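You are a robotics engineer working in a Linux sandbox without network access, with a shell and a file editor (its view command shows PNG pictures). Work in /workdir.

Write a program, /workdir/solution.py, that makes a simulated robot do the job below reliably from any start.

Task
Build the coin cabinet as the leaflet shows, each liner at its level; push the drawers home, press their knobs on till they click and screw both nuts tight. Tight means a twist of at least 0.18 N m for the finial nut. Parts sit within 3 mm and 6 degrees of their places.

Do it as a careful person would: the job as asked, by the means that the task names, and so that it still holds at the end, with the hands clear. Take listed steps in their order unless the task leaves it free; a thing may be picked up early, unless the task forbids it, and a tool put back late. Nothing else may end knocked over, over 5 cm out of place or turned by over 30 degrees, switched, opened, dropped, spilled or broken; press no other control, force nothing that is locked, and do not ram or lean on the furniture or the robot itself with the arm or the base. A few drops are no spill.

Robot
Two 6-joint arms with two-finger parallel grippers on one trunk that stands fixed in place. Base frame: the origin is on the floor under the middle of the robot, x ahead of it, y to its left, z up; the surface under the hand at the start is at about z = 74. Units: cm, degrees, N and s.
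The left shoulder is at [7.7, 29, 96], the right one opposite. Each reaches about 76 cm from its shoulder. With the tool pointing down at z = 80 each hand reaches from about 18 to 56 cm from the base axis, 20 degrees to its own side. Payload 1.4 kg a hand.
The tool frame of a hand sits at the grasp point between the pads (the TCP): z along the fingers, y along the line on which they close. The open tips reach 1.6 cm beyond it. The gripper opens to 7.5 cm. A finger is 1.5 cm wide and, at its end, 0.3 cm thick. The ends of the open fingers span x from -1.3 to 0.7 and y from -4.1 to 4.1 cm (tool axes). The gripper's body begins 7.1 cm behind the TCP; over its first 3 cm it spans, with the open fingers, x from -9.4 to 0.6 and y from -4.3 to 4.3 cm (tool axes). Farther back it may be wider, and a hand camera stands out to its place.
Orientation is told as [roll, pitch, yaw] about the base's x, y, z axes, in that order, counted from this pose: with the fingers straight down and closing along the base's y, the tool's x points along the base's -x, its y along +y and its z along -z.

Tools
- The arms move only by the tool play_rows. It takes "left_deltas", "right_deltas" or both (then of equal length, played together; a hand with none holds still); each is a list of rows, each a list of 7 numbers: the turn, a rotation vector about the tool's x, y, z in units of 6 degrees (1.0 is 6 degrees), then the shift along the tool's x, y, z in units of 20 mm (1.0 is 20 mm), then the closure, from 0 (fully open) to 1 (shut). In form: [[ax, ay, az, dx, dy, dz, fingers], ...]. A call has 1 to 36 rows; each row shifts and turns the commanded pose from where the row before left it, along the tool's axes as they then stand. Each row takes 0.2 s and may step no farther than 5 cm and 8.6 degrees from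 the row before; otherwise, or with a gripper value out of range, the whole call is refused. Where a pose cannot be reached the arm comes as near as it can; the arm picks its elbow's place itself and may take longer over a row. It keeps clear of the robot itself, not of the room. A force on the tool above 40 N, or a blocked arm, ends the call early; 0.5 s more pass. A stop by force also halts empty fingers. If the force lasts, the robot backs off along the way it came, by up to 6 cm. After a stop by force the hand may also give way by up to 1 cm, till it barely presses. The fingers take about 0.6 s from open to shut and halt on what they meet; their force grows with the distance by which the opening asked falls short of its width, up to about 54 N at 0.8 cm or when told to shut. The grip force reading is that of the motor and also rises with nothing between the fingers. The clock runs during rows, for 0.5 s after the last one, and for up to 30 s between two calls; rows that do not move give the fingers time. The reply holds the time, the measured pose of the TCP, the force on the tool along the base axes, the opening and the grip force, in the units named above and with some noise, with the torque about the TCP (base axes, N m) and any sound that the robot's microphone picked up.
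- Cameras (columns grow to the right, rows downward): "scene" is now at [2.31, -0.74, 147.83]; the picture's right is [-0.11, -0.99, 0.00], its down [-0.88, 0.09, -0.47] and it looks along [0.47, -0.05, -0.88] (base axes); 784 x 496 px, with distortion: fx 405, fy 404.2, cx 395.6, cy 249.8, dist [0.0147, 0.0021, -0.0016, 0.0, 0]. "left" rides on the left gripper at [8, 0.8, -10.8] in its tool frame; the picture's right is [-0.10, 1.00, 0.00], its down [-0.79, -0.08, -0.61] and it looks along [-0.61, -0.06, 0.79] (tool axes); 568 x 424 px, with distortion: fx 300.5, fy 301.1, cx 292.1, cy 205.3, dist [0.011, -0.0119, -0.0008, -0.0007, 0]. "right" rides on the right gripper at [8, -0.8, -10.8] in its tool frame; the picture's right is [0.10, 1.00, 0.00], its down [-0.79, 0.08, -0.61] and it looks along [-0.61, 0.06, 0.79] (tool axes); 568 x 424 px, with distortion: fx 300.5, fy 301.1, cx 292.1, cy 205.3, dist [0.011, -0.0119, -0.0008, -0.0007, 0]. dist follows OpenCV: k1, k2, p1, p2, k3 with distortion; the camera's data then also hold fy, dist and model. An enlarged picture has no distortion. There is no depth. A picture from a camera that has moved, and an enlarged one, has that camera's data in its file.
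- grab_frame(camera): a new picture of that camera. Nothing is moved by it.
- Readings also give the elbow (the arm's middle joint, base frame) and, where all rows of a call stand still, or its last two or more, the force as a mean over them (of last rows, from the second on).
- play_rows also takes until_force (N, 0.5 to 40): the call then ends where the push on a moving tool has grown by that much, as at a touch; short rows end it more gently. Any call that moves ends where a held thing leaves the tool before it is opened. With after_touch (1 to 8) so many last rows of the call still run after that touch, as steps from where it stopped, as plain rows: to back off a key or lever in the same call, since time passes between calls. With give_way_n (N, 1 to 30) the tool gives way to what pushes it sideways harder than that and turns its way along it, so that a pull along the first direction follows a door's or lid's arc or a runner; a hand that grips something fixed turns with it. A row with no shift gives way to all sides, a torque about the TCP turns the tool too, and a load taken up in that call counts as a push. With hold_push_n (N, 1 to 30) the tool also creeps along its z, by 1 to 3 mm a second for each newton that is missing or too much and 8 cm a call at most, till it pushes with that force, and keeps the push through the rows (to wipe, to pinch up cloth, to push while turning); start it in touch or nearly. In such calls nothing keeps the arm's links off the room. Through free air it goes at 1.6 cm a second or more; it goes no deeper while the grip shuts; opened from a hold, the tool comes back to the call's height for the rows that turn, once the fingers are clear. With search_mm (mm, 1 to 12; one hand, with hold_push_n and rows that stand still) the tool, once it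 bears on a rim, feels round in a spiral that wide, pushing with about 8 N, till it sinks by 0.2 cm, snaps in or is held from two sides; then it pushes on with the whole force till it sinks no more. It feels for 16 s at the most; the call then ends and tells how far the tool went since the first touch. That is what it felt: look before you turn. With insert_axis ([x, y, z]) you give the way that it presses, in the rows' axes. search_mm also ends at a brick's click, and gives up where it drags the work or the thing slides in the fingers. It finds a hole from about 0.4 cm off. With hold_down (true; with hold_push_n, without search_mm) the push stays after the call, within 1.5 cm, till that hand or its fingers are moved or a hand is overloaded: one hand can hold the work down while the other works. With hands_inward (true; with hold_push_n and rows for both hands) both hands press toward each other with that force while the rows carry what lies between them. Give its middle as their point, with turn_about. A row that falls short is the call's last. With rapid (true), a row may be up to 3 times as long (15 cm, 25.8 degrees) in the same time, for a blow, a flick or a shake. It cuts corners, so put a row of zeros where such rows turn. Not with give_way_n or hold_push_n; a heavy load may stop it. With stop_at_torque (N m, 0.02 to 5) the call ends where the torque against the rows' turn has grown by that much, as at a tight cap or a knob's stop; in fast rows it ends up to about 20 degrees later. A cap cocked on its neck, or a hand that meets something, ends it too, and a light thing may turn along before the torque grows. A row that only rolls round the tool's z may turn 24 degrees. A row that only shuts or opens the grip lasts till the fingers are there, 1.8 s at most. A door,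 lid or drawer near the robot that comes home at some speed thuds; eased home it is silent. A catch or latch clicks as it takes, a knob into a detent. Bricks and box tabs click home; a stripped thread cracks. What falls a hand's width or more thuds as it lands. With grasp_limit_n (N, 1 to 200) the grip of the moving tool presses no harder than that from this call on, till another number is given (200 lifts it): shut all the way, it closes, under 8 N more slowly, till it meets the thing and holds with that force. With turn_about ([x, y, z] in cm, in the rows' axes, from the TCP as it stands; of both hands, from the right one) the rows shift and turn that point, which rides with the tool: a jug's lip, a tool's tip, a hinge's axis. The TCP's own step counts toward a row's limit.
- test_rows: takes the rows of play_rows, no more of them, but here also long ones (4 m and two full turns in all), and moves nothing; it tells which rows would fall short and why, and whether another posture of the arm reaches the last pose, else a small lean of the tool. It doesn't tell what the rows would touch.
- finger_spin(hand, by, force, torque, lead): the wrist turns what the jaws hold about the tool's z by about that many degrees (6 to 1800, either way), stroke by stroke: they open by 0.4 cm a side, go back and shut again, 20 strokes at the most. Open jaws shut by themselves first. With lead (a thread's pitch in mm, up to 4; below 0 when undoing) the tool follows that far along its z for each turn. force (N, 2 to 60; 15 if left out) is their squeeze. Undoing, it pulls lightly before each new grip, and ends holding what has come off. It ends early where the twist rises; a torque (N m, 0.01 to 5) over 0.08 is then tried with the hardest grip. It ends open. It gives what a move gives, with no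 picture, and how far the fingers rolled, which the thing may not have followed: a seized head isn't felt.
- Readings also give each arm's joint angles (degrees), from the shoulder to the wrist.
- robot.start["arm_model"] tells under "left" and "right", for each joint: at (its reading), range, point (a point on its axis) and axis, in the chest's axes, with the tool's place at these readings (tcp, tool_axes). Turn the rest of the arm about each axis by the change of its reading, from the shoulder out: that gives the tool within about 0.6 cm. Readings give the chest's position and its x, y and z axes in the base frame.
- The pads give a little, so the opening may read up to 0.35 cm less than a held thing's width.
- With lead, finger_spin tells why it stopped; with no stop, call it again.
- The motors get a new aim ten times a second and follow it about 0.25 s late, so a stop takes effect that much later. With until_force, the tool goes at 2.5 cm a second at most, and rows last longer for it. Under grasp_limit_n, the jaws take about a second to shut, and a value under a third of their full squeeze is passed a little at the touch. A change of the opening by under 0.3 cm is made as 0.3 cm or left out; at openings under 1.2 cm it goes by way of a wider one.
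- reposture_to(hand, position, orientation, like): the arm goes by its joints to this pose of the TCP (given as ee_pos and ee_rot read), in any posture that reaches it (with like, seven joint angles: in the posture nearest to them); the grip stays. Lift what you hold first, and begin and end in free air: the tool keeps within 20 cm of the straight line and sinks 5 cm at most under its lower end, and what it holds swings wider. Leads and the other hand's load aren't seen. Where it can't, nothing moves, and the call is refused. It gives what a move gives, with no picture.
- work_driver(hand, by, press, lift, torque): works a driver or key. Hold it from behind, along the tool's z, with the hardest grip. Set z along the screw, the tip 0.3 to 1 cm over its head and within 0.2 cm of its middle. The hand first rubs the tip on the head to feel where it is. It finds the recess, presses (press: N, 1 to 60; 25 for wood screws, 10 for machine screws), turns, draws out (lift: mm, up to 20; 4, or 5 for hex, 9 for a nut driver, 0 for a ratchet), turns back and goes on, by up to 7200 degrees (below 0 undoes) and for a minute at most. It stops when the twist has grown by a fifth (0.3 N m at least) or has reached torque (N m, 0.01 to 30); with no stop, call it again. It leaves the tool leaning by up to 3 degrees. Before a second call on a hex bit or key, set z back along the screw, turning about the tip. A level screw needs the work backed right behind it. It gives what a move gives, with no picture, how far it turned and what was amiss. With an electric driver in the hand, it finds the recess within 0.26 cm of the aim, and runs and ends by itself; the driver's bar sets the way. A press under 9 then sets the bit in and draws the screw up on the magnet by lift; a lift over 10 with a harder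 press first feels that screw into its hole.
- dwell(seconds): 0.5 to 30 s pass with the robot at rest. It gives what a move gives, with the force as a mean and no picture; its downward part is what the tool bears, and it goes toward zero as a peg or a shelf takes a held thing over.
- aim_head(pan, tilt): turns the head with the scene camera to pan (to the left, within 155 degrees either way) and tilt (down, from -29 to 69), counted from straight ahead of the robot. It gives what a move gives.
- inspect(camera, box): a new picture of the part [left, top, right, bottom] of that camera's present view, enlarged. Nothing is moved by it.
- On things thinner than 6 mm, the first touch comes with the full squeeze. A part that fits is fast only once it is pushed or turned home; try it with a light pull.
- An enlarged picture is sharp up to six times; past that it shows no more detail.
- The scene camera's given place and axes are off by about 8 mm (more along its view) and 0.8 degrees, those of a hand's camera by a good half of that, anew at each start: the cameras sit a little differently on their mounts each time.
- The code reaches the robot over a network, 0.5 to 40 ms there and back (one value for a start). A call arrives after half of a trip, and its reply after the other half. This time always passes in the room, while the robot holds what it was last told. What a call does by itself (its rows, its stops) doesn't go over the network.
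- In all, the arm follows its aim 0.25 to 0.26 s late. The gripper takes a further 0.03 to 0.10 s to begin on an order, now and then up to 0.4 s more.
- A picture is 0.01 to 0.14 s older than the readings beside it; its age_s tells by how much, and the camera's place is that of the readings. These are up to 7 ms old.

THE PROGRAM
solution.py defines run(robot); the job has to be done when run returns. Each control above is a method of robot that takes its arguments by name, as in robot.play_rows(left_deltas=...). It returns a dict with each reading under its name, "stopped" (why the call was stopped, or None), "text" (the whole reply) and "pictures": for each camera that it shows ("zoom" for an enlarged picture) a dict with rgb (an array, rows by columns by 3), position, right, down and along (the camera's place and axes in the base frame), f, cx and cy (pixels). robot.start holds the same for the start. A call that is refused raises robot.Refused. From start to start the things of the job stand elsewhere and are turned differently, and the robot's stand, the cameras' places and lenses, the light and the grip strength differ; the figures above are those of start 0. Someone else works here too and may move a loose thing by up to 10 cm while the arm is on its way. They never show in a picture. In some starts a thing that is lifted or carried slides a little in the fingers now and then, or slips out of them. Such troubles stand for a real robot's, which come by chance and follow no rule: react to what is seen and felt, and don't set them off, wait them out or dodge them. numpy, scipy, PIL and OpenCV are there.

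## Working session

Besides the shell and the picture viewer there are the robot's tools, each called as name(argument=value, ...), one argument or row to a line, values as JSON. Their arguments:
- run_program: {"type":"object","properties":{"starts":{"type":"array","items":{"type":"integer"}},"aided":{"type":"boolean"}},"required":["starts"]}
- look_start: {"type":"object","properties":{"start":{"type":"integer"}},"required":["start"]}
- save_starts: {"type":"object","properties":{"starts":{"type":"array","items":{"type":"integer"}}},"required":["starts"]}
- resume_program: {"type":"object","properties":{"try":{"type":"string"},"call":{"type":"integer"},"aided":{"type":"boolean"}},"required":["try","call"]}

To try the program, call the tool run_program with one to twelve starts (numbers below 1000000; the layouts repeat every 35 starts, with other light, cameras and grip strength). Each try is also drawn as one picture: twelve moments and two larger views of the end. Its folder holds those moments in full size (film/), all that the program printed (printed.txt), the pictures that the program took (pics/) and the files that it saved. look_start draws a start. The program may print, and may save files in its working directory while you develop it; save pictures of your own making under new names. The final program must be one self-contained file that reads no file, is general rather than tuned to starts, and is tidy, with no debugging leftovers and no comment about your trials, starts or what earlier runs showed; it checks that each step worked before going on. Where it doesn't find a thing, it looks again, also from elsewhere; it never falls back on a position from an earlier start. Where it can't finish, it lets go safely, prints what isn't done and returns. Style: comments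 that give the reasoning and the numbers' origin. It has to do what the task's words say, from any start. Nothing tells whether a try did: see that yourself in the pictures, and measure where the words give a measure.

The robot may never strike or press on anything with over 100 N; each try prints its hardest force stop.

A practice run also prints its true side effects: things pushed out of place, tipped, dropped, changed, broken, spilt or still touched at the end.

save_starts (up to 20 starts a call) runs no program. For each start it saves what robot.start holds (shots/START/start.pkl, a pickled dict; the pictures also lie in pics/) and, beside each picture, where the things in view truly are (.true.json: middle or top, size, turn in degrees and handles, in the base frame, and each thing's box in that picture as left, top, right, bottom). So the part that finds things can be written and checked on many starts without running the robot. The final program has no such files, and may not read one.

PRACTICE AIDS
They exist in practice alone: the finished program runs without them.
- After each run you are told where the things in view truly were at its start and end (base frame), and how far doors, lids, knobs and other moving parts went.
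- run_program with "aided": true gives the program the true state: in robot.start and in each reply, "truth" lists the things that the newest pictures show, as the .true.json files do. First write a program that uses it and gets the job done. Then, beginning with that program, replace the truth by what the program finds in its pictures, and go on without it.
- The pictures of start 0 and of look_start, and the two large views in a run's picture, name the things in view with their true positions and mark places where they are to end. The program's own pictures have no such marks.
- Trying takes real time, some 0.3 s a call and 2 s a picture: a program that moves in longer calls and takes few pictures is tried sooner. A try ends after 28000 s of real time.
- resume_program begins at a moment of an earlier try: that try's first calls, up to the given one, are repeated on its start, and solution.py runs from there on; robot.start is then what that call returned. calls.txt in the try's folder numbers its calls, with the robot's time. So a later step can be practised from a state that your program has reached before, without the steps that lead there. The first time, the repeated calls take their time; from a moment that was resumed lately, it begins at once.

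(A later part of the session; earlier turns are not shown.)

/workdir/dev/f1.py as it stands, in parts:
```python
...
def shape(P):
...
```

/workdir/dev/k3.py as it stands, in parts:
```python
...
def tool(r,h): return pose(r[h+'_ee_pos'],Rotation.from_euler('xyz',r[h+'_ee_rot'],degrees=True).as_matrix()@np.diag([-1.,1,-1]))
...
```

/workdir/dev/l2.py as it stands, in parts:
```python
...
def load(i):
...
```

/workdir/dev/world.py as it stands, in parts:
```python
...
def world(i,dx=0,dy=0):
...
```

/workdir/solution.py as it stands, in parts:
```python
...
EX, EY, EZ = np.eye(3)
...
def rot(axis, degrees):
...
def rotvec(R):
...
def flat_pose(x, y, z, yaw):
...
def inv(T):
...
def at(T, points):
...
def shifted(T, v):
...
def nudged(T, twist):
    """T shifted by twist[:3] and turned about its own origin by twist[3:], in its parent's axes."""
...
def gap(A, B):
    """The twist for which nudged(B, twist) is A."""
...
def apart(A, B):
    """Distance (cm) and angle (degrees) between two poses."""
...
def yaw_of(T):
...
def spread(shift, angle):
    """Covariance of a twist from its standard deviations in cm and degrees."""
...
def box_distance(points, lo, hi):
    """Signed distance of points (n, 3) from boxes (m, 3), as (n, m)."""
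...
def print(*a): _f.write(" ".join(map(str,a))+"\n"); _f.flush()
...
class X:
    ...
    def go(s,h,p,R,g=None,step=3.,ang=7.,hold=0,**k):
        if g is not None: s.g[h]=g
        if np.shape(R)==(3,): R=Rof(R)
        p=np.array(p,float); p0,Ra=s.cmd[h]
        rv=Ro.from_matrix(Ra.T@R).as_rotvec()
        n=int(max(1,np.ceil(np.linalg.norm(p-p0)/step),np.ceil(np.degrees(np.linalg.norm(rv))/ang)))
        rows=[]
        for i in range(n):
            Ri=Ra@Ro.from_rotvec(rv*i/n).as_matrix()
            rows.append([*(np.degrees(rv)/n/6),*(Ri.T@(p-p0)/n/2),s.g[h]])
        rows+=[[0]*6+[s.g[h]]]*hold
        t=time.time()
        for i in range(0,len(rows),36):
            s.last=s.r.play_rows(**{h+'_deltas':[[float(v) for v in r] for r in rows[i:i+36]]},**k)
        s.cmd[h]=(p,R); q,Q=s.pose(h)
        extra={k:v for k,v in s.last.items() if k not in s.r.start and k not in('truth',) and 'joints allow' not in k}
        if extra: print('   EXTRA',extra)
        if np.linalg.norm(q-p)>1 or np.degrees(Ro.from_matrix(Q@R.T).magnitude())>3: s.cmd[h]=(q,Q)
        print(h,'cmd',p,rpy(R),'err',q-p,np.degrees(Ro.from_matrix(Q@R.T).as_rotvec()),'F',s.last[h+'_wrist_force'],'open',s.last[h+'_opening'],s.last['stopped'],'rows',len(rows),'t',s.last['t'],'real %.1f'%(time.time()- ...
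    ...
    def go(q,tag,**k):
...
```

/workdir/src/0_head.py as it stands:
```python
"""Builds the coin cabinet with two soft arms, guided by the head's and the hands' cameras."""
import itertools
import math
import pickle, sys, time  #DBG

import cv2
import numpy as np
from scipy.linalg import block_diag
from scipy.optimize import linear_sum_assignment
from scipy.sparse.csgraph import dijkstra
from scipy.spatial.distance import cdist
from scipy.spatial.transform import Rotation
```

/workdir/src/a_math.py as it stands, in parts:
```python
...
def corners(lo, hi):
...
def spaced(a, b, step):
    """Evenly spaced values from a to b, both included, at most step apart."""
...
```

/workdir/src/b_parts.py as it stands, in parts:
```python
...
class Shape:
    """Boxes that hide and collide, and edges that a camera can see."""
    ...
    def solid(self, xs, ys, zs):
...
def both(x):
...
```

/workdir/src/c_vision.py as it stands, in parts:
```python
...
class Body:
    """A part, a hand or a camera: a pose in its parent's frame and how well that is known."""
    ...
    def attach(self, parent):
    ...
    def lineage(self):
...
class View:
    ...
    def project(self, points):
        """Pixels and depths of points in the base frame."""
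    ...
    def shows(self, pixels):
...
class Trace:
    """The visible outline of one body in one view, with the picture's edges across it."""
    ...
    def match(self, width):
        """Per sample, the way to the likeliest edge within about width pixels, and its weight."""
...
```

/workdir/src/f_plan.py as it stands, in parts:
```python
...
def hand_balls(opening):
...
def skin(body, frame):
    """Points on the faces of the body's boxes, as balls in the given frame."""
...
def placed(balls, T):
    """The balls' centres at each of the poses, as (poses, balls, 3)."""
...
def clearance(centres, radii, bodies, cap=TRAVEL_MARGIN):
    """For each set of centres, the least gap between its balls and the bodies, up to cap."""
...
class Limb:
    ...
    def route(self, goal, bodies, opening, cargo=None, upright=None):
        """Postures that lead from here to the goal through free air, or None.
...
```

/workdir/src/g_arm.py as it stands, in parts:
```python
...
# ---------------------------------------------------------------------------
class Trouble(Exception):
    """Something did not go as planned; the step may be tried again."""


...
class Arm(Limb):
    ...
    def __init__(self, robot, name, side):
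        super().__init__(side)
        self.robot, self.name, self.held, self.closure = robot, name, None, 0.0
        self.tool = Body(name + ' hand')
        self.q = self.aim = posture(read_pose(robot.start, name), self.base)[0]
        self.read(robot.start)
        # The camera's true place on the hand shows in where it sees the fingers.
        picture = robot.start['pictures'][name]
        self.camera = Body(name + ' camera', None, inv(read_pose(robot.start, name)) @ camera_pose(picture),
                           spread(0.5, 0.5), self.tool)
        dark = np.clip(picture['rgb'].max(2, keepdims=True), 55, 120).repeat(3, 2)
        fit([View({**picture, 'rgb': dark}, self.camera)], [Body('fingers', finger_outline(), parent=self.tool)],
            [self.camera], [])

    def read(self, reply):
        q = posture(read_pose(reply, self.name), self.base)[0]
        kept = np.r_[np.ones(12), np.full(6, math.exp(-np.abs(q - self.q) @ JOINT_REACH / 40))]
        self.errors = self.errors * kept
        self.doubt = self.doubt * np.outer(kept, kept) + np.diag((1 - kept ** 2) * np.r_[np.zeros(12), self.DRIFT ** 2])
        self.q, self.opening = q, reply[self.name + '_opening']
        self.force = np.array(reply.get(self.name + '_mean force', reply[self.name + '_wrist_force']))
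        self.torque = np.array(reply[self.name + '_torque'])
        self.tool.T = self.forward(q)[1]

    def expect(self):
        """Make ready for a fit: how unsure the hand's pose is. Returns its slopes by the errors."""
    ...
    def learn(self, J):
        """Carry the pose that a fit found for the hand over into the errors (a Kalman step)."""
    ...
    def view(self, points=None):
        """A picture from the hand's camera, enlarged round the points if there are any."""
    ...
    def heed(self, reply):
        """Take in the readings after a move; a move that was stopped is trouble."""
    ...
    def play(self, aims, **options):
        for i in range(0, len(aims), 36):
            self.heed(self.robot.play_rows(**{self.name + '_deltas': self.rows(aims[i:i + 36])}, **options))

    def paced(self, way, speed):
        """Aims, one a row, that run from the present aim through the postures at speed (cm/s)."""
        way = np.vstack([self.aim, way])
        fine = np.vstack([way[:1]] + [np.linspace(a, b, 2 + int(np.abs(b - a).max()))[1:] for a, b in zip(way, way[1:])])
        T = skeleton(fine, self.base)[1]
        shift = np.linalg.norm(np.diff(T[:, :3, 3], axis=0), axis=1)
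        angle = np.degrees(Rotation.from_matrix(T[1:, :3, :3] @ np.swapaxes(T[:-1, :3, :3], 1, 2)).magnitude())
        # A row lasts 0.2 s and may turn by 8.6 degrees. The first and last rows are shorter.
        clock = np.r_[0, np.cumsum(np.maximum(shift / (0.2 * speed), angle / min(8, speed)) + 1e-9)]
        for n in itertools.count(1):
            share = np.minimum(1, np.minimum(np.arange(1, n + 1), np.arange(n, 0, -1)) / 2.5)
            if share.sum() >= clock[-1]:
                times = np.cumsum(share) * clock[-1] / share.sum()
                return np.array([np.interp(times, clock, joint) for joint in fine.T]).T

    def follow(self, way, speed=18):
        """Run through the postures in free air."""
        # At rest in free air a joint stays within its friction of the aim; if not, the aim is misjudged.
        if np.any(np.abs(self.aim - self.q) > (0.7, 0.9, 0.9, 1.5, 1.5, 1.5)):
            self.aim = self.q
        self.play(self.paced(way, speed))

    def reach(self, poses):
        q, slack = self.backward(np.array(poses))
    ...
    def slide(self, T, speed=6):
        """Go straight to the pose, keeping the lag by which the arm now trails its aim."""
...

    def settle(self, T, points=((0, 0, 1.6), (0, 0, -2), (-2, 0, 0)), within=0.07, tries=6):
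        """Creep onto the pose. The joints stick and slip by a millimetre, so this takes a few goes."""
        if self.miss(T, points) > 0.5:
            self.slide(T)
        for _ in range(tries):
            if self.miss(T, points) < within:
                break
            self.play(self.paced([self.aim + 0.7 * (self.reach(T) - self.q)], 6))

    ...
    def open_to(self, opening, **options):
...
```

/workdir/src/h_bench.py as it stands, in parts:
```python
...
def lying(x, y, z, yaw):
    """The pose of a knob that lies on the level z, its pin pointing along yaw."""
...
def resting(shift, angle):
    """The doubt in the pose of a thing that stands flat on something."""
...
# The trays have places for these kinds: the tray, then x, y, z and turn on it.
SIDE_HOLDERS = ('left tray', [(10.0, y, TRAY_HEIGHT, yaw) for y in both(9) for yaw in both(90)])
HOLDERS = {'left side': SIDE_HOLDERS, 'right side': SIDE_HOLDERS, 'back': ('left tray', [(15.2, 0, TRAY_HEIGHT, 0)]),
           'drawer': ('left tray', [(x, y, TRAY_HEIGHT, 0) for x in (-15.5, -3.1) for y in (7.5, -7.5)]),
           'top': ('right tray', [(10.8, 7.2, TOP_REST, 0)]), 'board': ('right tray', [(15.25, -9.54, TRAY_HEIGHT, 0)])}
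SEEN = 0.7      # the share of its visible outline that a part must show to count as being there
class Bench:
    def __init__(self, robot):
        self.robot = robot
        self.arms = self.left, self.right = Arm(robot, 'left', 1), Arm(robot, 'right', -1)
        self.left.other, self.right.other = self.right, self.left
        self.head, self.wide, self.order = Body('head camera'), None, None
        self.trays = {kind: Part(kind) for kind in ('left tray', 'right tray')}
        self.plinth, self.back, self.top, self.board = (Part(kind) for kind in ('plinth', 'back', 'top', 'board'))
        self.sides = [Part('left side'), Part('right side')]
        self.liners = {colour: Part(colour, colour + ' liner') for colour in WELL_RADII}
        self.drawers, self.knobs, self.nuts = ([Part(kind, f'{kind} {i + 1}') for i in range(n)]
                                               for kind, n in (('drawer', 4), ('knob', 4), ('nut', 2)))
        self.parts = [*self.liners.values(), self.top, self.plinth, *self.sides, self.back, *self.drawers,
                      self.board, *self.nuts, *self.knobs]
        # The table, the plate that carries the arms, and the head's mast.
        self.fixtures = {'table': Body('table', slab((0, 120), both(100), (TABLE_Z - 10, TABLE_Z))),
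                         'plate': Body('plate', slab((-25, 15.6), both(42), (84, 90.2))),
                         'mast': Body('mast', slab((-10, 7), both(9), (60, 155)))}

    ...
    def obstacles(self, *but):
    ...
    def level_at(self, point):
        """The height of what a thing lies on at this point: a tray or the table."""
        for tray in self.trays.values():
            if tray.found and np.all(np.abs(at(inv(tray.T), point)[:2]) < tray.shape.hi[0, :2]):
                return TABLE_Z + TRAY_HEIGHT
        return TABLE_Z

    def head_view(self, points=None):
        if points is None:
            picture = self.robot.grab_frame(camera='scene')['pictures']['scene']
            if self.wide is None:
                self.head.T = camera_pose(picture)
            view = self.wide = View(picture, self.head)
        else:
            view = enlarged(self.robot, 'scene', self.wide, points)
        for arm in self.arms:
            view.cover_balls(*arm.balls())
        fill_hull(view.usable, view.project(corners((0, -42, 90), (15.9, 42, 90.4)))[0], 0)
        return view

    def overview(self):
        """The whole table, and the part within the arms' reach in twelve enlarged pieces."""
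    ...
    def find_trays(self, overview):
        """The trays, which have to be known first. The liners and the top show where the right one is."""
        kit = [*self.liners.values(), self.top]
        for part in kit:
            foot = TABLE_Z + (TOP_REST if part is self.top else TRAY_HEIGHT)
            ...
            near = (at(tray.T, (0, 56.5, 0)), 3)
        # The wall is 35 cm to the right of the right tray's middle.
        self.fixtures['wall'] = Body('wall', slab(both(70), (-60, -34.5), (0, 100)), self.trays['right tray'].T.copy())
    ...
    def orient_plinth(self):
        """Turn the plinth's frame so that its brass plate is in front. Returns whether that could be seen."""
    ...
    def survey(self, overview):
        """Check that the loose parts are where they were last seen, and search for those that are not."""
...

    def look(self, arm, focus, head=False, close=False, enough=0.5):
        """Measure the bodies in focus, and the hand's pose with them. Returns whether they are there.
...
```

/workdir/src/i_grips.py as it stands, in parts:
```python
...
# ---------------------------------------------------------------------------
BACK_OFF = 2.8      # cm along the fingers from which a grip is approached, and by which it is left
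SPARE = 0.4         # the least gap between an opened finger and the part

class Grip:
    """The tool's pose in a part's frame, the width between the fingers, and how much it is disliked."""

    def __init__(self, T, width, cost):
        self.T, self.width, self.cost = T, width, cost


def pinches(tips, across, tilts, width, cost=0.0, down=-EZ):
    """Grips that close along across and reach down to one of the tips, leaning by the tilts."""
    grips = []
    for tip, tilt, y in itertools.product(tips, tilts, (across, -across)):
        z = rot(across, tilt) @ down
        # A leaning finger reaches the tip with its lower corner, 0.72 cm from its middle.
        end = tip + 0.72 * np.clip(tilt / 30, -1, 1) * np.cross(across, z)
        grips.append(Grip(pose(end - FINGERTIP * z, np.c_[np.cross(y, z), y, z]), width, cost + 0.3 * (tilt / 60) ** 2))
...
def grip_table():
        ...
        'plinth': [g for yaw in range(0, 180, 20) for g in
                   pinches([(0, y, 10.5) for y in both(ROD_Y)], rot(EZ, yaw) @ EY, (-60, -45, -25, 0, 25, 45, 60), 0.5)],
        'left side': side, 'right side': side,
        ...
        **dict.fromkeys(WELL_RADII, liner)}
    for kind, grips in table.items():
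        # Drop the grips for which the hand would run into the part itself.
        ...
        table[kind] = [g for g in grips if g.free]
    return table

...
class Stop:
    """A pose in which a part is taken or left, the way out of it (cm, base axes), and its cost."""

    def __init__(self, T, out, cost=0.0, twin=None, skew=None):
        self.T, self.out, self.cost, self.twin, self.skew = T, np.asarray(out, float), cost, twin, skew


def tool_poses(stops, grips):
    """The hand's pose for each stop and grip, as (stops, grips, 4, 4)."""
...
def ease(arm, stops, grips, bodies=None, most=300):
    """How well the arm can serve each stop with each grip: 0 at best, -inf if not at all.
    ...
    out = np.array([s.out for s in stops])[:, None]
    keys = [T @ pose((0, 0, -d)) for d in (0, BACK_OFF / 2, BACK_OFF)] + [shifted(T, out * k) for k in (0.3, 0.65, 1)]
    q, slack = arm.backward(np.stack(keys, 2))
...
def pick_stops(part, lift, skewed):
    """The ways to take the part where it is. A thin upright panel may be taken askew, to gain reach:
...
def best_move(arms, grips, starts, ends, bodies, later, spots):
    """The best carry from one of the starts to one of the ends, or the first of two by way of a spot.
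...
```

```bash
cd /workdir; python3 - <<'E'
import re
p='src/g_arm.py'; s=open(p).read()
s=s.replace('''    def paced(self, way, speed):
        """Aims, one a row, that run from the present aim through the postures at speed (cm/s)."""
        way = np.vstack([self.aim, way])
''','''    def paced(self, way, speed, start=None):
        """Aims, one a row, that run from the present aim through the postures at speed (cm/s)."""
        way = np.vstack([self.aim if start is None else start, way])
''')
s=s.replace('''        """Run through the postures in free air."""
''','''        """Run through the postures in free air, slowing down at each so as not to cut its corner."""
''')
s=s.replace('''        self.play(self.paced(way, speed))

    def reach''','''        self.play(np.vstack([self.paced([b], speed, a) for a, b in zip([self.aim, *way], way)]))

    def relax(self):
        """Take the aim back to where the arm is, so that it presses on nothing."""
        self.play(self.paced([self.q], 6))

    def reach''')
s=s.replace('''        self.robot, self.name, self.held, self.closure = robot, name, None, 0.0
''','''        self.robot, self.name, self.closure = robot, name, 0.0
        self.held, self.width = None, 0.0
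''')
s=s.replace('''            self.heed(self.robot.play_rows(''','''            self.heed(self.robot.play_rows(''')
open(p,'w').write(s)

p='src/h_bench.py'; s=open(p).read()
i=s.index('    def look(self, arm, focus')
s=s[:i]+'''    def look(self, arm, focus, head=None, close=None, enough=0.5):
        """Measure the bodies in focus, a dict of their doubts, and the hand's pose with them.

        head and close are points round which the head's and the hand's camera add an enlarged picture.
        Returns whether all the bodies were seen about where they were expected.
        """
        views = [arm.view()]
        if close is not None:
            views.append(arm.view(close))
        if head is not None:
            views.append(self.head_view(head))
        self.views = views
        return self.measure(arm, views, focus, enough)

    def measure(self, arm, views, focus, enough=0.5):
        things, middle = self.things(), at(arm.tool.T, (-3, 0, 3))
        # The things around steady the hand's pose. What is built into something else moves with it.
        around = [p for p in things if p not in focus and not isinstance(p.shape, Turned) and arm.other.tool not in p.lineage()
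                  and views[0].shows(views[0].project(at(p.world, p.shape.corners))[0]).any()]
        around.sort(key=lambda p: box_distance(at(inv(p.world), [middle]), *(b[None] for b in p.shape.bounds))[0, 0])
        seen = list(focus) + around[:7]
        free = list(dict.fromkeys([arm.tool, *focus, *(p.lineage()[-1] for p in seen), self.head]))
        J = arm.expect()
        for body, doubt in focus.items():
            body.cov = doubt
        before = [b.T for b in free]
        standing = [p for p in seen if arm.tool not in p.lineage()]
        shares = fit(views, seen, free, things, [(standing, [arm.tool])] + [([b], [b]) for b in focus])
        found, total = np.sum([(shares[p][1], shares[p][1] / max(shares[p][0], 0.05)) for p in seen], 0) if seen else (0, 1)
        good = found > max(enough * total, 30) and all(shares[b][0] > enough and shares[b][1] >= 12 for b in focus)
        log(' look', snap(views, seen, things), arm.name, good, 'hand', gap(arm.tool.T, before[0]) * (1, 1, 1, 57, 57, 57), *[f'| {b.name} {shares[b][0]:.2f}/{shares[b][1]} {gap(b.T, before[free.index(b)]) * (1, 1, 1, 57, 57, 57)}' for b in focus], '|', *['%d' % (100 * shares[p][0]) for p in around[:7]])  #DBG
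        if good:
            arm.learn(J)
            for body in focus:
                body.cov = resting(0.06, 0.3)
        else:
            for body, T in zip(free, before):
                body.T = T
        return good
'''
open(p,'w').write(s)
E
cat > src/j_hands.py <<'E'
# ---------------------------------------------------------------------------
# Handling: taking a part, carrying it, feeding it into its seat and letting go
# ---------------------------------------------------------------------------
PARK = np.array([10.0, -30, 95, 80, 0, 0])     # the hand is high, close in and out of the head's view
LIFTS = {'left side': 1.2, 'right side': 1.2, 'back': 3.0, 'board': 1.8}    # cm to clear the holder
NUDGED = resting(0.15, 0.7)                     # the doubt in a thing that may have been touched
# The pads fix a held part's place across the fingers; it may slide and swivel between them.
IN_HAND, SLID = spread((0.25, 0.05, 0.25), (0.5, 2.5, 0.5)), spread((0.9, 0.05, 0.9), (0.7, 10, 0.7))


class Seat:
    """Where a part goes, and how.

    where() gives its pose from what was last seen of the hosts, a dict of their doubts. It comes in
    against out, a direction in that pose's frame, and meets something that has to fit at each
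    of the gates (cm from home). It is let go at one of the shorts (cm from home).
    """

    def __init__(self, where, hosts=None, gates=(), out=EZ, shorts=(0,), air=1.0):
        self.where, self.hosts, self.gates, self.out, self.shorts = where, hosts or {}, gates, out, shorts
        self.hover = max(gates, default=0.3) + air

    def pose(self, depth, twin):
        return self.where() @ pose(depth * self.out) @ twin

    def depth(self, part):
        return at(inv(self.where()), part.world[:3, 3]) @ self.out

    def stops(self, kind):
        out = self.where()[:3, :3] @ self.out
        return [Stop(self.pose(short, S), out * (self.hover - short), 0.15 * short, S, short=short)
                for S in twins(kind) for short in self.shorts]


class Hands(Bench):
    def __init__(self, robot):
        super().__init__(robot)
        self.grips = grip_table()

    def travel(self, arm, goal):
        """Go to the posture through free air."""
        cargo = upright = None
        if arm.held:
            cargo = np.vstack([skin(p, arm.tool.T) for p in self.parts if arm.tool in p.lineage()])
            upright = arm.held.T[:3, 2] if arm.held.kind in ('drawer', 'plinth') else None
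        way = arm.route(goal, self.obstacles(arm.tool), arm.opening, cargo, upright)
        if way is None:
            raise Trouble(f'the {arm.name} arm has no free way')
        arm.follow(way[1:])
        log('travel', arm.name, len(way) - 1, 'legs to', arm.tool.T[:3, 3], goal.round(), 'lag', arm.aim - arm.q)  #DBG

    def park(self, arm):
        goal = PARK * (arm.side, 1, 1, 1, 1, 1)
        if np.abs(arm.q - goal).max() > 4:
            self.travel(arm, goal)

    def get_bearings(self, arm, tray):
        """The readings are some degrees off; views of the tray from well above it show by how much."""
        for yaw, lean in ((0, 0), (-50 * arm.side, 20)):
            R = rot(EZ, yaw) @ rot(EY, 180 + 10 - lean)
            self.travel(arm, arm.reach(pose((min(tray.T[0, 3] - 6, 38), np.clip(tray.T[1, 3], -34, 34), 97), R)))
            if not self.look(arm, {}):
                raise Trouble(f'the {arm.name} hand does not recognise its tray')
        log('errors', arm.errors[:6] * (1, 1, 1, 57, 57, 57), arm.errors[6:])  #DBG

    def best_opening(self, arm, part, T, width):
        """The opening that leaves the fingers most room as they come to the pose T or leave it."""
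        q = arm.reach([T @ pose((0, 0, -d)) for d in (0, 1, 2, BACK_OFF)])
        bodies = self.obstacles(part) if isinstance(part.shape, Turned) else self.obstacles()
        spares = np.minimum([SPARE, 0.55, 0.7, 0.9], (FULL_OPENING - width) / 2)
        room = [min(arm.room(q, bodies, width + 2 * s, wary=False).min(), s) + 0.1 * s for s in spares]
        return width + 2 * spares[np.argmax(room)]

    def see_loose(self, arm, part):
        """Measure a part that lies before the hand."""
        small = at(part.world, corners(part.shape.bounds[0] - 1, part.shape.bounds[1] + 1))
        close = small if isinstance(part.shape, Turned) else None
        return self.look(arm, {part: spread((0.3, 0.3, 0.1), (0.7, 0.7, 2.5))}, close=close)

    def take(self, part, move):
        arm, grip, stop = move.arm, move.grip, move.start
        part.T = part.T @ stop.twin
        log('TAKE', part.name, arm.name, 'score %.1f' % move.score, 'tcp', grip.T[:3, 3], 'z', grip.T[:3, 2], 'x', grip.T[:3, 0], 'skew', stop.skew is not None, 'to', move.end.T[:3, 3], round(yaw_of(move.end.T)))  #DBG

        def hold(back=0):
            return tool_poses([Stop(part.world, stop.out, skew=stop.skew)], [grip])[0, 0] @ pose((0, 0, -back))

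        self.park(arm.other)
        opening = self.best_opening(arm, part, hold(), grip.width)
        arm.open_to(opening)
        self.travel(arm, arm.reach(hold(BACK_OFF)))
        for _ in range(3):
            if not self.see_loose(arm, part):
                raise Trouble(f'the {part.name} is not where it was')
            far = arm.miss(hold(BACK_OFF), TIPS) > 0.8
            arm.settle(hold(BACK_OFF), within=0.2, tries=2)
            if not far:
                break
        arm.slide(hold(0.4))
        arm.settle(hold(), within=0.1, tries=4)
        log(' at grip, miss', gap(arm.tool.T, hold()) * (1, 1, 1, 57, 57, 57), 'opening %.2f' % opening)  #DBG
        arm.open_to(0, grasp_limit_n=10 if stop.skew is not None else 200)
        log(' closed', arm.opening, gap(arm.tool.T, hold()) * (1, 1, 1, 57, 57, 57))  #DBG
        if not -0.4 < arm.opening - grip.width < (0.25 if stop.skew is None else 1.0):
            arm.open_to(opening)
            arm.slide(hold(BACK_OFF))
            raise Trouble(f'the fingers missed the {part.name}')
        part.attach(arm.tool)
        arm.held, arm.width = part, grip.width
        # The pads have squared the part up; only its place along them and its swivel stay as they were.
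        off = part.T @ grip.T
        swivel = rot(EY, math.degrees(rotvec(off)[1])) if part is not self.plinth else off[:3, :3]
        part.T = pose(off[:3, 3] * (1, 0, 1), swivel) @ inv(grip.T)
        arm.slide(shifted(arm.tool.T, stop.out + 0.3 * EZ), 4)
        if stop.skew is not None:
            arm.open_to(0, grasp_limit_n=200)
        self.check_grip(arm)

    def check_grip(self, arm):
        if arm.opening < arm.width - 0.4:
            part, arm.held = arm.held, None
            part.attach(None)
            part.found = False
            raise Trouble(f'the {part.name} has slipped out')

    def spots(self, part):
        """Free, level places between and on the trays where the part can wait for another grip."""
        frame = nudged(self.trays['left tray'].T, gap(self.trays['right tray'].T, self.trays['left tray'].T) / 2)
        stops, lo, hi = [], *part.shape.bounds
        period = 180 if len(twins(part.kind)) == 2 else 360
        for x, y in itertools.product(np.arange(-16, 17, 4), np.arange(-36, 37, 4)):
            point = at(frame, (x, y, 0))
            level = self.level_at(point)
            for yaw in range(0, 360 if part.kind != 'nut' else 181, 30):
                T = lying(*point[:2], level, yaw) if part.kind == 'knob' else \
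                    flat_pose(*point[:2], level, yaw) @ pose(-(lo + hi) / 2 * (1, 1, 0))
                outline = at(T, corners(lo - 0.7, hi + 0.7))
                if all(self.level_at(c) == level for c in outline[::2]) and at(inv(frame), outline)[:, 0].min() > -20.5:
                    stops.append(Stop(T, 1.5 * EZ, 0.01 * abs(y), np.eye(4)))
        balls = skin(part, part.world)
        others = [b for b in self.obstacles(part) if b not in (self.fixtures['table'], *self.trays.values())]
        room = clearance(placed(balls, np.array([s.T for s in stops])), balls[:, 3], others + self.holders)
        return [s for s, r in zip(stops, room) if r > 1.0]

    def best_stop(self, arm, stops):
        """The stop that the arm serves best with the grip that it has, or None."""
        score = ease(arm, stops, [Grip(inv(arm.held.T), arm.width, 0)], self.obstacles(arm.tool))[:, 0]
        return stops[score.argmax()] if np.isfinite(score.max()) else None

    def fetch(self, part, seat):
        """Get the part into a hand that can take it to the seat. Returns that arm and its stop there."""
        for _ in range(3):
            arm, spot = next((a for a in self.arms if a.held is part), None), None
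            ends = seat.stops(part.kind)
            if arm is None:
                starts = pick_stops(part, LIFTS.get(part.kind, 1.5), part.kind in LIFTS)
                bodies = self.obstacles(part)
                move = best_move(self.arms, self.grips[part.kind], starts, ends, bodies, bodies, lambda: self.spots(part))
                if move is None:
                    raise Trouble(f'no hand can bring the {part.name} to its place')
                self.take(part, move)
                arm, spot = move.arm, None if move.end in ends else move.end
            if spot is None:
                end = self.best_stop(arm, seat.stops(part.kind))
                if end is not None:
                    return arm, end
                spot = self.best_stop(arm, self.spots(part))
                if spot is None:
                    raise Trouble(f'there is no place to change the grip on the {part.name}')
            self.put(arm, Seat(lambda: spot.T), spot, None)
        raise Trouble(f'no grip on the {part.name} suits its place')

    def line_up(self, arm, seat, twin, within):
        """Hold the part just clear of its seat and square to it, by sight."""
        part = arm.held
        lo, hi = part.shape.bounds
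        # What counts is the end that goes in first.
        nose = part.shape.corners[np.argsort(part.shape.corners @ (twin[:3, :3].T @ seat.out))[:4]]
        for _ in range(4):
            self.check_grip(arm)
            around = at(part.world, corners(nose.min(0) - 2, nose.max(0) + 2))
            close = around if isinstance(part.shape, Turned) else None
            if not self.look(arm, {**seat.hosts, part: IN_HAND}, head=around, close=close):
                wide = {host: doubt * 9 for host, doubt in seat.hosts.items()}
                if not self.measure(arm, self.views, {**wide, part: SLID}):
                    raise Trouble(f'the {part.name} or its place is not seen')
            goal, points = seat.pose(seat.hover, twin) @ inv(part.T), at(part.T, nose)
            miss = arm.miss(goal, points)
            log('  line up: miss %.2f' % miss, gap(part.world, seat.pose(seat.hover, twin)) * (1, 1, 1, 57, 57, 57))  #DBG
            arm.settle(goal, points, max(within, 0.1), 3)
            if miss < 2.5 * within:
                break
        return points

    def feed(self, arm, seat, twin, depth, step, steer, patience):
        """Move the held part along its way in to the depth. Returns False if something stops it.

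        steer is the share of the sideways error that each step takes out. patience is by how
        many cm the part may fall behind its steps; 0.1 cm is about 3 N downward.
        """
        part, owed = arm.held, 0.0
        while (now := seat.depth(part)) > depth + 0.04:
            stride = min(step, now - depth + 0.02)
            here, *ahead = arm.reach([seat.pose(d, twin) @ inv(part.T) for d in spaced(now, now - stride, 1)])
            arm.play(arm.paced(arm.aim + ahead - here + steer * (here - arm.q), 4))
            owed = max(0, owed + stride - (now - seat.depth(part)))
            log('   feed %.2f owed %.2f' % (seat.depth(part), owed), gap(inv(seat.where()) @ part.world, inv(seat.where()) @ seat.pose(seat.depth(part), twin)) * (1, 1, 1, 57, 57, 57), 'lag', arm.aim - arm.q, 'F', arm.force)  #DBG
            self.check_grip(arm)
            if owed > patience:
                return False
        return True

    def wiggle(self, arm, seat, twin, below):
        """Rub the part round in growing circles on what stops it, until it sinks below the depth."""
        part, middle = arm.held, arm.aim.copy()
        now = seat.depth(part)
        u, v = np.cross(seat.out, EY), EY
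        for k, radius in enumerate((0.25, 0.4, 0.5, 0.6, 0.7, 0.8)):
            poses = [seat.where() @ pose(now * seat.out + radius * (math.cos(a) * u + math.sin(a) * v),
                                         rot(seat.out, 3 * radius * math.sin(2 * a + k))) @ twin @ inv(part.T)
                     for a in np.linspace(0, 2 * np.pi, 11)]
            offsets = arm.reach(poses) - arm.reach(seat.pose(now, twin) @ inv(part.T))
            arm.play(np.vstack([middle + offsets, middle]))
            log('   wiggle %.2f: %.2f' % (radius, seat.depth(part)), gap(inv(seat.where()) @ part.world, inv(seat.where()) @ seat.pose(seat.depth(part), twin)) * (1, 1, 1, 57, 57, 57), 'lag', arm.aim - arm.q, 'F', arm.force)  #DBG
            if seat.depth(part) < min(below, now - 0.12):
                return True
        return False

    def feed_in(self, arm, seat, stop):
        """Take the part from its hover through the gates and home. Returns whether it got there."""
        part, twin = arm.held, stop.twin
        first = max(seat.gates, default=0)
        self.feed(arm, seat, twin, first + 0.2, 0.3, 0.7, 1.2)
        for gate in seat.gates:
            if gate < first and not self.feed(arm, seat, twin, gate + 0.3, 0.8, 0.2, 0.6):
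                return False
            for _ in range(3):
                if self.feed(arm, seat, twin, max(gate - 0.8, 0.22), 0.2, 0.5 if gate == first else 0, 0.25):
                    break
                if not self.wiggle(arm, seat, twin, gate):
                    return False
            else:
                return False
        self.feed(arm, seat, twin, stop.short + 0.4, 0.8, 0, 0.6)
        # A part that goes all the way is fed on until it bears on its seat.
        self.feed(arm, seat, twin, stop.short or -0.6, 0.2, 0, 0.2)
        return seat.depth(part) < stop.short + 0.3

    def let_go(self, arm, host):
        part = arm.held
        arm.relax()
        part.attach(host)
        arm.held = None
        arm.open_to(self.best_opening(arm, part, arm.tool.T, arm.width))
        arm.slide(arm.tool.T @ pose((0, 0, -BACK_OFF - 0.3)))

    def put(self, arm, seat, stop, host):
        """Carry the held part to its seat, feed it in and let go."""
        part = arm.held
        log('PUT', part.name, arm.name, seat.where()[:3, 3], stop.short)  #DBG
        self.travel(arm, arm.reach(seat.pose(seat.hover + 0.3, stop.twin) @ inv(part.T)))
        for _ in range(3):
            self.line_up(arm, seat, stop.twin, 0.1 if seat.gates else 0.3)
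            if self.feed_in(arm, seat, stop):
                break
            arm.relax()
            arm.slide(shifted(arm.tool.T, seat.where()[:3, :3] @ seat.out * (seat.hover + 0.3 - seat.depth(part))), 4)
        else:
            raise Trouble(f'the {part.name} does not go in')
        self.let_go(arm, host)
        if not self.look(arm, {**seat.hosts, part: spread(0.15, 1)}, head=at(part.world, part.shape.corners)):
            raise Trouble(f'the {part.name} is not seen in its place')
        log(' placed', part.name, gap(inv(seat.where()) @ part.world, inv(seat.where()) @ seat.pose(stop.short, stop.twin)) * (1, 1, 1, 57, 57, 57))  #DBG
E
cat > src/k_job.py <<'E'
# ---------------------------------------------------------------------------
# The job, in the leaflet's order
# ---------------------------------------------------------------------------
SITE_X = 43.0       # here both hands reach over the cabinet, and also in front of its lowest drawer
LOOSE_FIT = spread((0.08, 0.08, 0.03), (0.4, 0.4, 0.7))     # the play of a part in its seat


class Job(Hands):
    def prepare(self):
        for arm in self.arms:
            self.park(arm)
        self.robot.aim_head(pan=0, tilt=58)
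        self.survey(self.overview())
        log('missing', [p.name for p in self.parts if not p.found], self.order)  #DBG
        for arm, tray in zip(self.arms, self.trays.values()):
            self.get_bearings(arm, tray)
            self.park(arm)

    def in_cabinet(self, T):
        return lambda: self.plinth.world @ T

    def site(self):
        """The cabinet's place: midway between the trays, facing the robot and clear of the leaflet."""
        left, right = (tray.T for tray in self.trays.values())
        T = nudged(left, gap(right, left) / 2)
        x = min(SITE_X, self.fixtures['leaflet'].T[0, 3] - 12.5)
        return flat_pose(*at(T, (x - T[0, 3], 0, 0))[:2], TABLE_Z, yaw_of(T))

    def set_plinth(self):
        site = self.site()
        seat = Seat(lambda: site)
        for _ in range(4):
            seen = self.orient_plinth()
            distance, angle = apart(self.plinth.T, site)
            log('plinth', seen, distance, angle)  #DBG
            if seen and distance < 1.5 and angle < 6:
                return
            arm, stop = self.fetch(self.plinth, seat)
            self.put(arm, seat, stop, None)
            self.park(arm)
        raise Trouble('the plinth does not face the front')

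    def fit_part(self, part, seat, host):
        arm, stop = self.fetch(part, seat)
        self.put(arm, seat, stop, host)

    def fit_side(self, side, y):
        seat = Seat(self.in_cabinet(pose((0, y, SIDE_FOOT))), {self.plinth: NUDGED},
                    (ROD_TIP - SIDE_FOOT, PLINTH_HEIGHT - SIDE_FOOT))
        self.fit_part(side, seat, self.plinth)

    def between_sides(self, x, z):
        """The pose at the height z of the cabinet, midway between the sides as they truly stand."""
        def where():
            left, right = (at(side.T, (x, 0, z - SIDE_FOOT)) for side in self.sides)
            return self.plinth.world @ flat_pose(*(left + right)[:2] / 2, z, math.degrees(math.atan2(right[0] - left[0], 2 * ROD_Y)))
        return where

    def carcass(self):
        return {self.plinth: NUDGED, **dict.fromkeys(self.sides, LOOSE_FIT)}

    def fit_back(self):
        mouth = self.between_sides(4.81, TOP_FOOT)
        drop = TOP_FOOT - PLINTH_HEIGHT
        self.fit_part(self.back, Seat(lambda: mouth() @ pose((0, 0, -drop)), self.carcass(), (drop, drop - 0.53)), self.plinth)

    def steps(self):
        return [('survey', self.prepare), ('plinth', self.set_plinth),
                ('left side', lambda: self.fit_side(self.sides[0], ROD_Y)),
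                ('right side', lambda: self.fit_side(self.sides[1], -ROD_Y)),
                ('back', self.fit_back)]
E
python3 - <<'E'
p='/workdir/src/i_grips.py'; s=open(p).read()
s=s.replace('''    def __init__(self, T, out, cost=0.0, twin=None, skew=None):
        self.T, self.out, self.cost, self.twin, self.skew = T, np.asarray(out, float), cost, twin, skew
''','''    def __init__(self, T, out, cost=0.0, twin=None, skew=None, short=0):
        self.T, self.out, self.cost = T, np.asarray(out, float), cost
        self.twin, self.skew, self.short = twin, skew, short
''')
open(p,'w').write(s)
p='/workdir/src/g_arm.py'; s=open(p).read()
s=s.replace("points=((0, 0, 1.6), (0, 0, -2), (-2, 0, 0))","points=TIPS").replace("class Trouble(","TIPS = ((0, 0, FINGERTIP), (0, 0, -2), (-2, 0, 0))      # points that span the pads\n\n\nclass Trouble(")
open(p,'w').write(s)
p='/workdir/src/h_bench.py'; s=open(p).read()
s=s.replace('''        # The wall is 35 cm''','''        for tray in self.trays.values():
            self.holders.append(Body('holders', Shape(), tray.T.copy()))
            for lo, hi in zip(tray.shape.lo[1:], tray.shape.hi[1:]):
                self.holders[-1].shape.solid(*zip(lo, hi))
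        # The wall is 35 cm''').replace("        self.head, self.wide, self.order = Body('head camera'), None, None\n","        self.head, self.wide, self.order, self.holders = Body('head camera'), None, None, []\n")
open(p,'w').write(s)
E
cat > dev/prelude.py <<'E'
import os, traceback, glob, copy
np.set_printoptions(precision=2, suppress=True, linewidth=200)
_log = open('dbg.txt', 'w'); _t0 = time.time(); _snaps = [0]
def log(*a):
    _log.write(' '.join(map(str, a)) + '\n'); _log.flush()
def _draw(view, bodies, blockers):
    im = view.rgb[..., ::-1].copy(); im[view.usable == 0] = im[view.usable == 0] // 4 * 3 + np.uint8([40, 0, 0])
    for b in bodies:
        t = Trace(view, b, blockers, 4)
        if not t.count: continue
        way, w = t.match(1.0)
        for p, a, c in zip(t.pixels, way, w):
            cv2.circle(im, tuple(int(v) for v in np.rint(p * 16)), 12, (0, 255, 0) if abs(a) < 1.2 and c > 0.15 else (255, 0, 255), -1, cv2.LINE_AA, 4)
    return im
def snap(views, seen, things):
    _snaps[0] += 1
    if SNAPS:
        os.makedirs('s', exist_ok=True)
        ims = [_draw(v, seen, things) for v in views]; h = max(i.shape[0] for i in ims)
        cv2.imwrite('s/%03d.jpg' % _snaps[0], np.hstack([np.pad(i, ((0, h - i.shape[0]), (0, 0), (0, 0))) for i in ims]), [1, 88])
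    return '#%d c%d' % (_snaps[0], _R.calls)
class Counted:
    def __init__(s, robot): s.r = robot; s.calls = 0; s.start = robot.start; s.Refused = robot.Refused; s.last = None
    def __getattr__(s, name):
        f = getattr(s.r, name)
        def call(**k):
            out = f(**k); s.calls += 1
            if name not in ('grab_frame', 'inspect'):
                s.last = out
                extra = {n: v for n, v in out.items() if n not in s.start and not n.endswith('mean force') and n not in ('truth',) and 'joints allow' not in n}
                if out['stopped'] or extra: log('      REPLY', name, out['stopped'], extra)
            return out
        return call
class _P(pickle.Pickler):
    def persistent_id(s, o):
        if isinstance(o, Counted): return 'robot'
        for k, v in SHAPES.items():
            if o is v: return 'shape ' + k
        if isinstance(o, Body) or isinstance(o, Shape) or isinstance(o, Limb) or isinstance(o, View) or isinstance(o, Bench): pass
    def reducer_override(s, o):
        if isinstance(o, type) and globals().get(o.__name__) is o and o.__module__ == __name__: return _cls, (o.__name__,)
        if o is _cls: return NotImplemented
        return NotImplemented
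import types
_m = types.ModuleType('_devmod'); sys.modules['_devmod'] = _m
def _cls(name): return globals()[name]
_cls.__module__ = '_devmod'; _m._cls = _cls
class _U(pickle.Unpickler):
    def persistent_load(s, k): return _R if k == 'robot' else SHAPES[k[6:]]
def checkpoint(job, name):
    keep = job.grips, getattr(job, 'views', None); job.grips = job.views = None
    _P(open('ck_%s.pkl' % name.replace(' ', '_'), 'wb')).dump((job, _R.calls))
    job.grips, job.views = keep
    log('=== CHECKPOINT', name, 'call', _R.calls, 'real %.0f' % (time.time() - _t0), 't', _R.last and _R.last['t'])
def dev_job(robot):
    global _R
    _R = Counted(robot)
    if not RESUME: return Job(_R), None
    job, _R.calls = _U(open(RESUME, 'rb')).load(); job.grips = grip_table()
    return job, os.path.basename(RESUME)[3:-4].replace('_', ' ')
E
cat > src/y_run.py <<'E'
def run(robot):
    job, resume = dev_job(robot)
    for name, step in job.steps():
        if resume and name != resume:
            continue
        resume = None
        checkpoint(job, name)
        if name == STOP:
            return
        try:
            step()
        except Exception:
            log(traceback.format_exc())
            print('failed at', name, traceback.format_exc()[-200:])
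            return
    checkpoint(job, 'end')
E
cat > dev/mk.sh <<'E'
#!/bin/bash
# usage: [RESUME=runs/x/ck_y.pkl] [STOP=step] [SNAPS=0] mk.sh : development build
cd /workdir
{ cat src/0_head.py; echo "RESUME='${RESUME:+/workdir/$RESUME}'; STOP='$STOP'; SNAPS=${SNAPS:-1}"; cat dev/prelude.py; for f in src/[a-z]*.py; do echo; echo; cat $f; done; [ -n "$EXTRA" ] && cat $EXTRA; } > solution.py
python3 -c "import ast;ast.parse(open('solution.py').read())"
E
chmod +x dev/mk.sh; dev/mk.sh; grep -c . runs/007_start0/calls.txt; tail -3 runs/007_start0/calls.txt
```

```text
16
14 5.7 s inspect
15 5.7 s inspect
16 5.7 s inspect
```

run_program(
  starts=[0],
)

```text
start 0: the program ran to its end; ended at 35 s after 29 calls; force stops 0; side effects: none; picture: runs/014_start0/film.png
truly, at the start (base frame, cm): cabinet plinth middle [51.1, -2.7, 82.0], turned -92.0 degrees; cabinet side middle [52.9, 35.8, 80.8], turned 179.0 degrees; cabinet side middle [52.6, 17.8, 80.8], turned 179.0 degrees; cabinet back middle [58.2, 26.8, 80.5], turned -91.0 degrees; coin drawer middle [31.9, 34.6, 75.9], turned -91.0 degrees; dime liner middle [42.1, -19.7, 75.7], turned -90.0 degrees; coin drawer middle [31.7, 19.6, 75.9], turned -91.0 degrees; cent liner middle [28.6, -13.6, 75.7], turned -116.0 degrees; coin drawer middle [44.3, 34.5, 75.9], turned -91.0 degrees; nickel liner middle [42.1, -32.7, 75.7], turned -90.0 degrees; coin drawer middle [44.1, 19.5, 75.9], turned -91.0 degrees; quarter liner middle [31.3, -32.7, 75.7], turned -90.0 degrees; cabinet top middle [54.3, -22.3, 76.8], turned -90.0 degrees; name board middle [58.7, -39.0, 76.8], turned -90.0 degrees; drawer knob middle [30.6, -45.1, 75.7], turned -134.0 degrees; drawer knob middle [34.7,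 -42.7, 76.1], turned -90.0 degrees
truly, at the end (base frame, cm): cabinet plinth middle [51.1, -2.7, 82.0], turned -92.0 degrees; cabinet side middle [52.9, 35.8, 80.8], turned 179.0 degrees; cabinet side middle [52.6, 17.8, 80.8], turned 179.0 degrees; cabinet back middle [58.2, 26.8, 80.5], turned -91.0 degrees; coin drawer middle [31.9, 34.6, 75.9], turned -91.0 degrees; dime liner middle [42.1, -19.7, 75.7], turned -90.0 degrees; coin drawer middle [31.7, 19.6, 75.9], turned -91.0 degrees; cent liner middle [28.6, -13.6, 75.7], turned -116.0 degrees; coin drawer middle [44.3, 34.5, 75.9], turned -91.0 degrees; nickel liner middle [42.1, -32.7, 75.7], turned -90.0 degrees; coin drawer middle [44.1, 19.5, 75.9], turned -91.0 degrees; quarter liner middle [31.3, -32.7, 75.7], turned -90.0 degrees; cabinet top middle [54.3, -22.3, 76.8], turned -90.0 degrees; name board middle [58.7, -39.0, 76.8], turned -90.0 degrees; drawer knob middle [30.6, -45.1, 75.7], turned -134.0 degrees; drawer knob middle [34.7, -42.7, 76.1], turned -90.0 degrees
failed at plinth )
    ~~~~~~~~~~~^^^^^^^^^^^^^^^^^^^^^^^^^^^^^^^^
  File "solution.py", line 1773, in travel
    raise Trouble(f'the {arm.name} arm has no free way')
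<run_path>.Trouble: the right arm has no free way
```

```bash
cd /workdir; grep -v "spot\|brass" runs/014_start0/dbg.txt | cut -c1-250; ls runs/014_start0/s
```

```text
=== CHECKPOINT survey call 0 real 1 t None
travel left 1 legs to [ 24.49  33.25 112.49] [ 10. -30.  95.  80.   0.   0.] lag [ 0.11  0.08 -0.08  0.4  -0.19  0.41]
travel right 1 legs to [ 24.32 -33.26 112.31] [-10. -30.  95.  80.   0.   0.] lag [ 0.26 -0.03 -0.2  -0.07 -0.25  0.22]
calibrated [-0.    0.    1.31  0.15  0.32 -0.  ]
calibrated [-0.   -0.    0.82  0.39 -0.4   0.  ]
calibrated [-0.   -0.    0.75  0.4  -0.53  0.  ]
missing [] ['green', 'red', 'blue', 'orange']
travel left 1 legs to [36.82 26.9  97.22] [-5. 28. 75. 87. -1. -5.] lag [-0.1   0.08  0.45 -0.34 -0.18 -0.39]
 look #1 c19 left True hand [-0.05  0.07 -0.05 -0.39 -1.7  -1.58] | 80 88 95 97 96 96 100
travel left 1 legs to [36.77 26.84 96.89] [-8. 10. 95. 69. -7. 40.] lag [-0.09 -0.27  0.08 -0.06 -0.14  0.37]
 look #2 c21 left True hand [-0.11  0.09  0.03  0.27  0.58 -0.15] | 80 77 72 97 96 99 100
errors [-0.68  0.17  0.21  0.12  0.1  -0.15] [-0.06  0.05 -0.17 -1.31 -0.03  1.46  0.    0.03 -0.01  0.22  0.1   0.08]
travel left 1 legs to [ 24.34  33.5  112.9 ] [ 10. -30.  95.  80.   0.   0.] lag [-0.06  0.29 -0.43  0.64  0.27 -0.37]
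travel right 1 legs to [ 37.42 -29.51  97.09] [ 1. 29. 72. 88.  0.  1.] lag [-0.09  1.14 -1.35  0.71  0.02  0.11]
 look #3 c24 right True hand [ 0.27 -0.19  0.   -1.22  0.14 -1.67] | 88 97 84 89 94 92 81
travel right 1 legs to [ 37.91 -29.63  96.92] [  3.   9.  96.  68.   8. -49.] lag [ 0.11 -1.35  1.4  -0.9   0.21 -0.35]
 look #4 c26 right True hand [-0.19 -0.14  0.02 -0.5   0.52 -0.19] | 90 89 94 71 100 76 82
errors [ 0.24  0.14  0.14 -0.08  0.17 -0.24] [-0.09  0.09 -0.04  0.21 -1.12  1.55 -0.01  0.01  0.01  0.24 -0.24  0.07]
travel right 1 legs to [ 24.65 -33.42 112.24] [-10. -30.  95.  80.   0.   0.] lag [ 0.8   0.36 -0.93  0.86 -1.15  1.06]
=== CHECKPOINT plinth call 27 real 36 t 33.3
plinth True 8.30968227339265 1.9089757468184603
TAKE plinth right score -0.1 tcp [-0.12 -6.55 12.2 ] z [ 0.4   0.14 -0.91] x [-0.85 -0.31 -0.42] skew False to [43.   -1.36 74.  ] 0
Traceback (most recent call last):
  File "solution.py", line 2084, in run
    step()
    ~~~~^^
  File "solution.py", line 2038, in set_plinth
    arm, stop = self.fetch(self.plinth, seat)
                ~~~~~~~~~~^^^^^^^^^^^^^^^^^^^
  File "solution.py", line 1886, in fetch
    self.take(part, move)
    ~~~~~~~~~^^^^^^^^^^^^
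  File "solution.py", line 1816, in take
    self.travel(arm, arm.reach(hold(BACK_OFF)))
    ~~~~~~~~~~~^^^^^^^^^^^^^^^^^^^^^^^^^^^^^^^^
  File "solution.py", line 1773, in travel
    raise Trouble(f'the {arm.name} arm has no free way')
<run_path>.Trouble: the right arm has no free way

001.jpg
002.jpg
003.jpg
004.jpg
```

View /workdir/runs/014_start0/s/001.jpg

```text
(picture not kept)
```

```bash
cd /workdir; python3 - <<'E'
p='/workdir/src/i_grips.py'; s=open(p).read()
s=s.replace('''BACK_OFF = 2.8      # cm along the fingers from which a grip is approached, and by which it is left
''','')
s=s.replace('''    """The tool's pose in a part's frame, the width between the fingers, and how much it is disliked."""

    def __init__(self, T, width, cost):
        self.T, self.width, self.cost = T, width, cost
''','''    """The tool's pose in a part's frame, the width between the fingers, and how much it is disliked.

    back is how far the hand draws back along its fingers to be well clear of the part.
    """

    def __init__(self, T, width, cost, back=2.8):
        self.T, self.width, self.cost, self.back = T, width, cost, back


def drawn_back(T, distance):
    """One tool pose or many, drawn back along the fingers."""
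    return shifted(T, -np.asarray(distance)[..., None] * T[..., :3, 2])
''')
i=s.index("    for kind, grips in table.items():"); j=s.index("    return table")
s=s[:i]+'''    backs = np.arange(2.8, 7, 0.5)
    for kind, grips in table.items():
        def room(grip, opening, distances):
            balls = hand_balls(opening)
            T = np.array([drawn_back(grip.T, d) for d in distances])
            return clearance(placed(balls, T), balls[:, 3], [Body(kind, SHAPES[kind])])

        # Drop the grips for which the hand would run into the part itself, or takes long to get clear of it.
        table[kind] = []
        for grip in grips:
            clear = room(grip, 0, backs) > 0.7
            if clear.any() and (kind in ('nut', 'knob') or room(grip, grip.width + 2 * SPARE, (0, 1, 2)).min() > 0.1):
                grip.back = backs[clear.argmax()]
                table[kind].append(grip)
'''+s[j:]
s=s.replace("keys = [T @ pose((0, 0, -d)) for d in (0, BACK_OFF / 2, BACK_OFF)] +","back = np.array([g.back for g in grips])\n    keys = [drawn_back(T, back * k) for k in (0, 0.5, 1)] +")
s=s.replace("pinches([(0, y, 10.5) for y in both(ROD_Y)]","pinches([(0, y, 12) for y in both(ROD_Y)]")
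open(p,'w').write(s)
p='/workdir/src/j_hands.py'; s=open(p).read()
s=s.replace("def best_opening(self, arm, part, T, width):","def best_opening(self, arm, part, T, grip):")
s=s.replace("q = arm.reach([T @ pose((0, 0, -d)) for d in (0, 1, 2, BACK_OFF)])","q, width = arm.reach([drawn_back(T, d) for d in spaced(0, grip.back, 1)]), grip.width")
s=s.replace("return tool_poses([Stop(part.world, stop.out, skew=stop.skew)], [grip])[0, 0] @ pose((0, 0, -back))","return drawn_back(tool_poses([Stop(part.world, stop.out, skew=stop.skew)], [grip])[0, 0], back)")
s=s.replace("hold(), grip.width)","hold(), grip)").replace("hold(BACK_OFF)","hold(grip.back)")
s=s.replace("arm.held, arm.width = part, grip.width","arm.held, arm.grip = part, grip")
s=s.replace("arm.opening < arm.width - 0.4","arm.opening < arm.grip.width - 0.4")
s=s.replace("[Grip(inv(arm.held.T), arm.width, 0)]","[Grip(inv(arm.held.T), arm.grip.width, 0, arm.grip.back)]")
s=s.replace("arm.tool.T, arm.width))","arm.tool.T, arm.grip))").replace("arm.slide(arm.tool.T @ pose((0, 0, -BACK_OFF - 0.3)))","arm.slide(drawn_back(arm.tool.T, arm.grip.back + 0.3))")
open(p,'w').write(s)
p='/workdir/src/g_arm.py'; s=open(p).read()
s=s.replace("self.held, self.width = None, 0.0","self.held = self.grip = None")
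open(p,'w').write(s)
E
cat > dev/ck.py <<'E'
# offline: load a checkpoint.  usage: exec(open('dev/ck.py').read()); J=load('runs/..../ck_x.pkl')
import glob,os,sys
exec(open('/workdir/src/0_head.py').read())
RESUME='';STOP='';SNAPS=0
os.makedirs('/tmp/ck',exist_ok=True); os.chdir('/tmp/ck')
exec(open('/workdir/dev/prelude.py').read()); os.chdir('/workdir')
for f in sorted(glob.glob('/workdir/src/[a-z]*.py')): exec(compile(open(f).read(),f,'exec'))
def log(*a): print(*a)
class _R: calls=0
def load(p):
    job,_=_U(open(p,'rb')).load(); job.grips=grip_table(); return job
E
python3 - <<'E'
exec(open('/workdir/dev/ck.py').read())
J=load('runs/014_start0/ck_plinth.pkl')
for k,g in J.grips.items(): print(k,len(g),sorted({round(x.back,1) for x in g}))
E
RESUME=runs/014_start0/ck_plinth.pkl dev/mk.sh
```

```text
plinth 244 [np.float64(2.8), np.float64(3.3), np.float64(4.3), np.float64(4.8)]
left side 42 [np.float64(3.3), np.float64(3.8), np.float64(4.3), np.float64(4.8), np.float64(5.8), np.float64(6.3)]
right side 42 [np.float64(3.3), np.float64(3.8), np.float64(4.3), np.float64(4.8), np.float64(5.8), np.float64(6.3)]
back 58 [np.float64(3.3), np.float64(4.3), np.float64(5.8), np.float64(6.3), np.float64(6.8)]
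drawer 130 [np.float64(2.8), np.float64(3.3), np.float64(3.8)]
top 29 [np.float64(2.8), np.float64(3.3)]
board 54 [np.float64(2.8), np.float64(3.3), np.float64(3.8), np.float64(4.8), np.float64(5.3), np.float64(5.8)]
nut 14 [np.float64(2.8), np.float64(3.3)]
knob 22 [np.float64(2.8), np.float64(3.3)]
green 16 [np.float64(2.8)]
red 16 [np.float64(2.8)]
blue 16 [np.float64(2.8)]
orange 16 [np.float64(2.8)]
```

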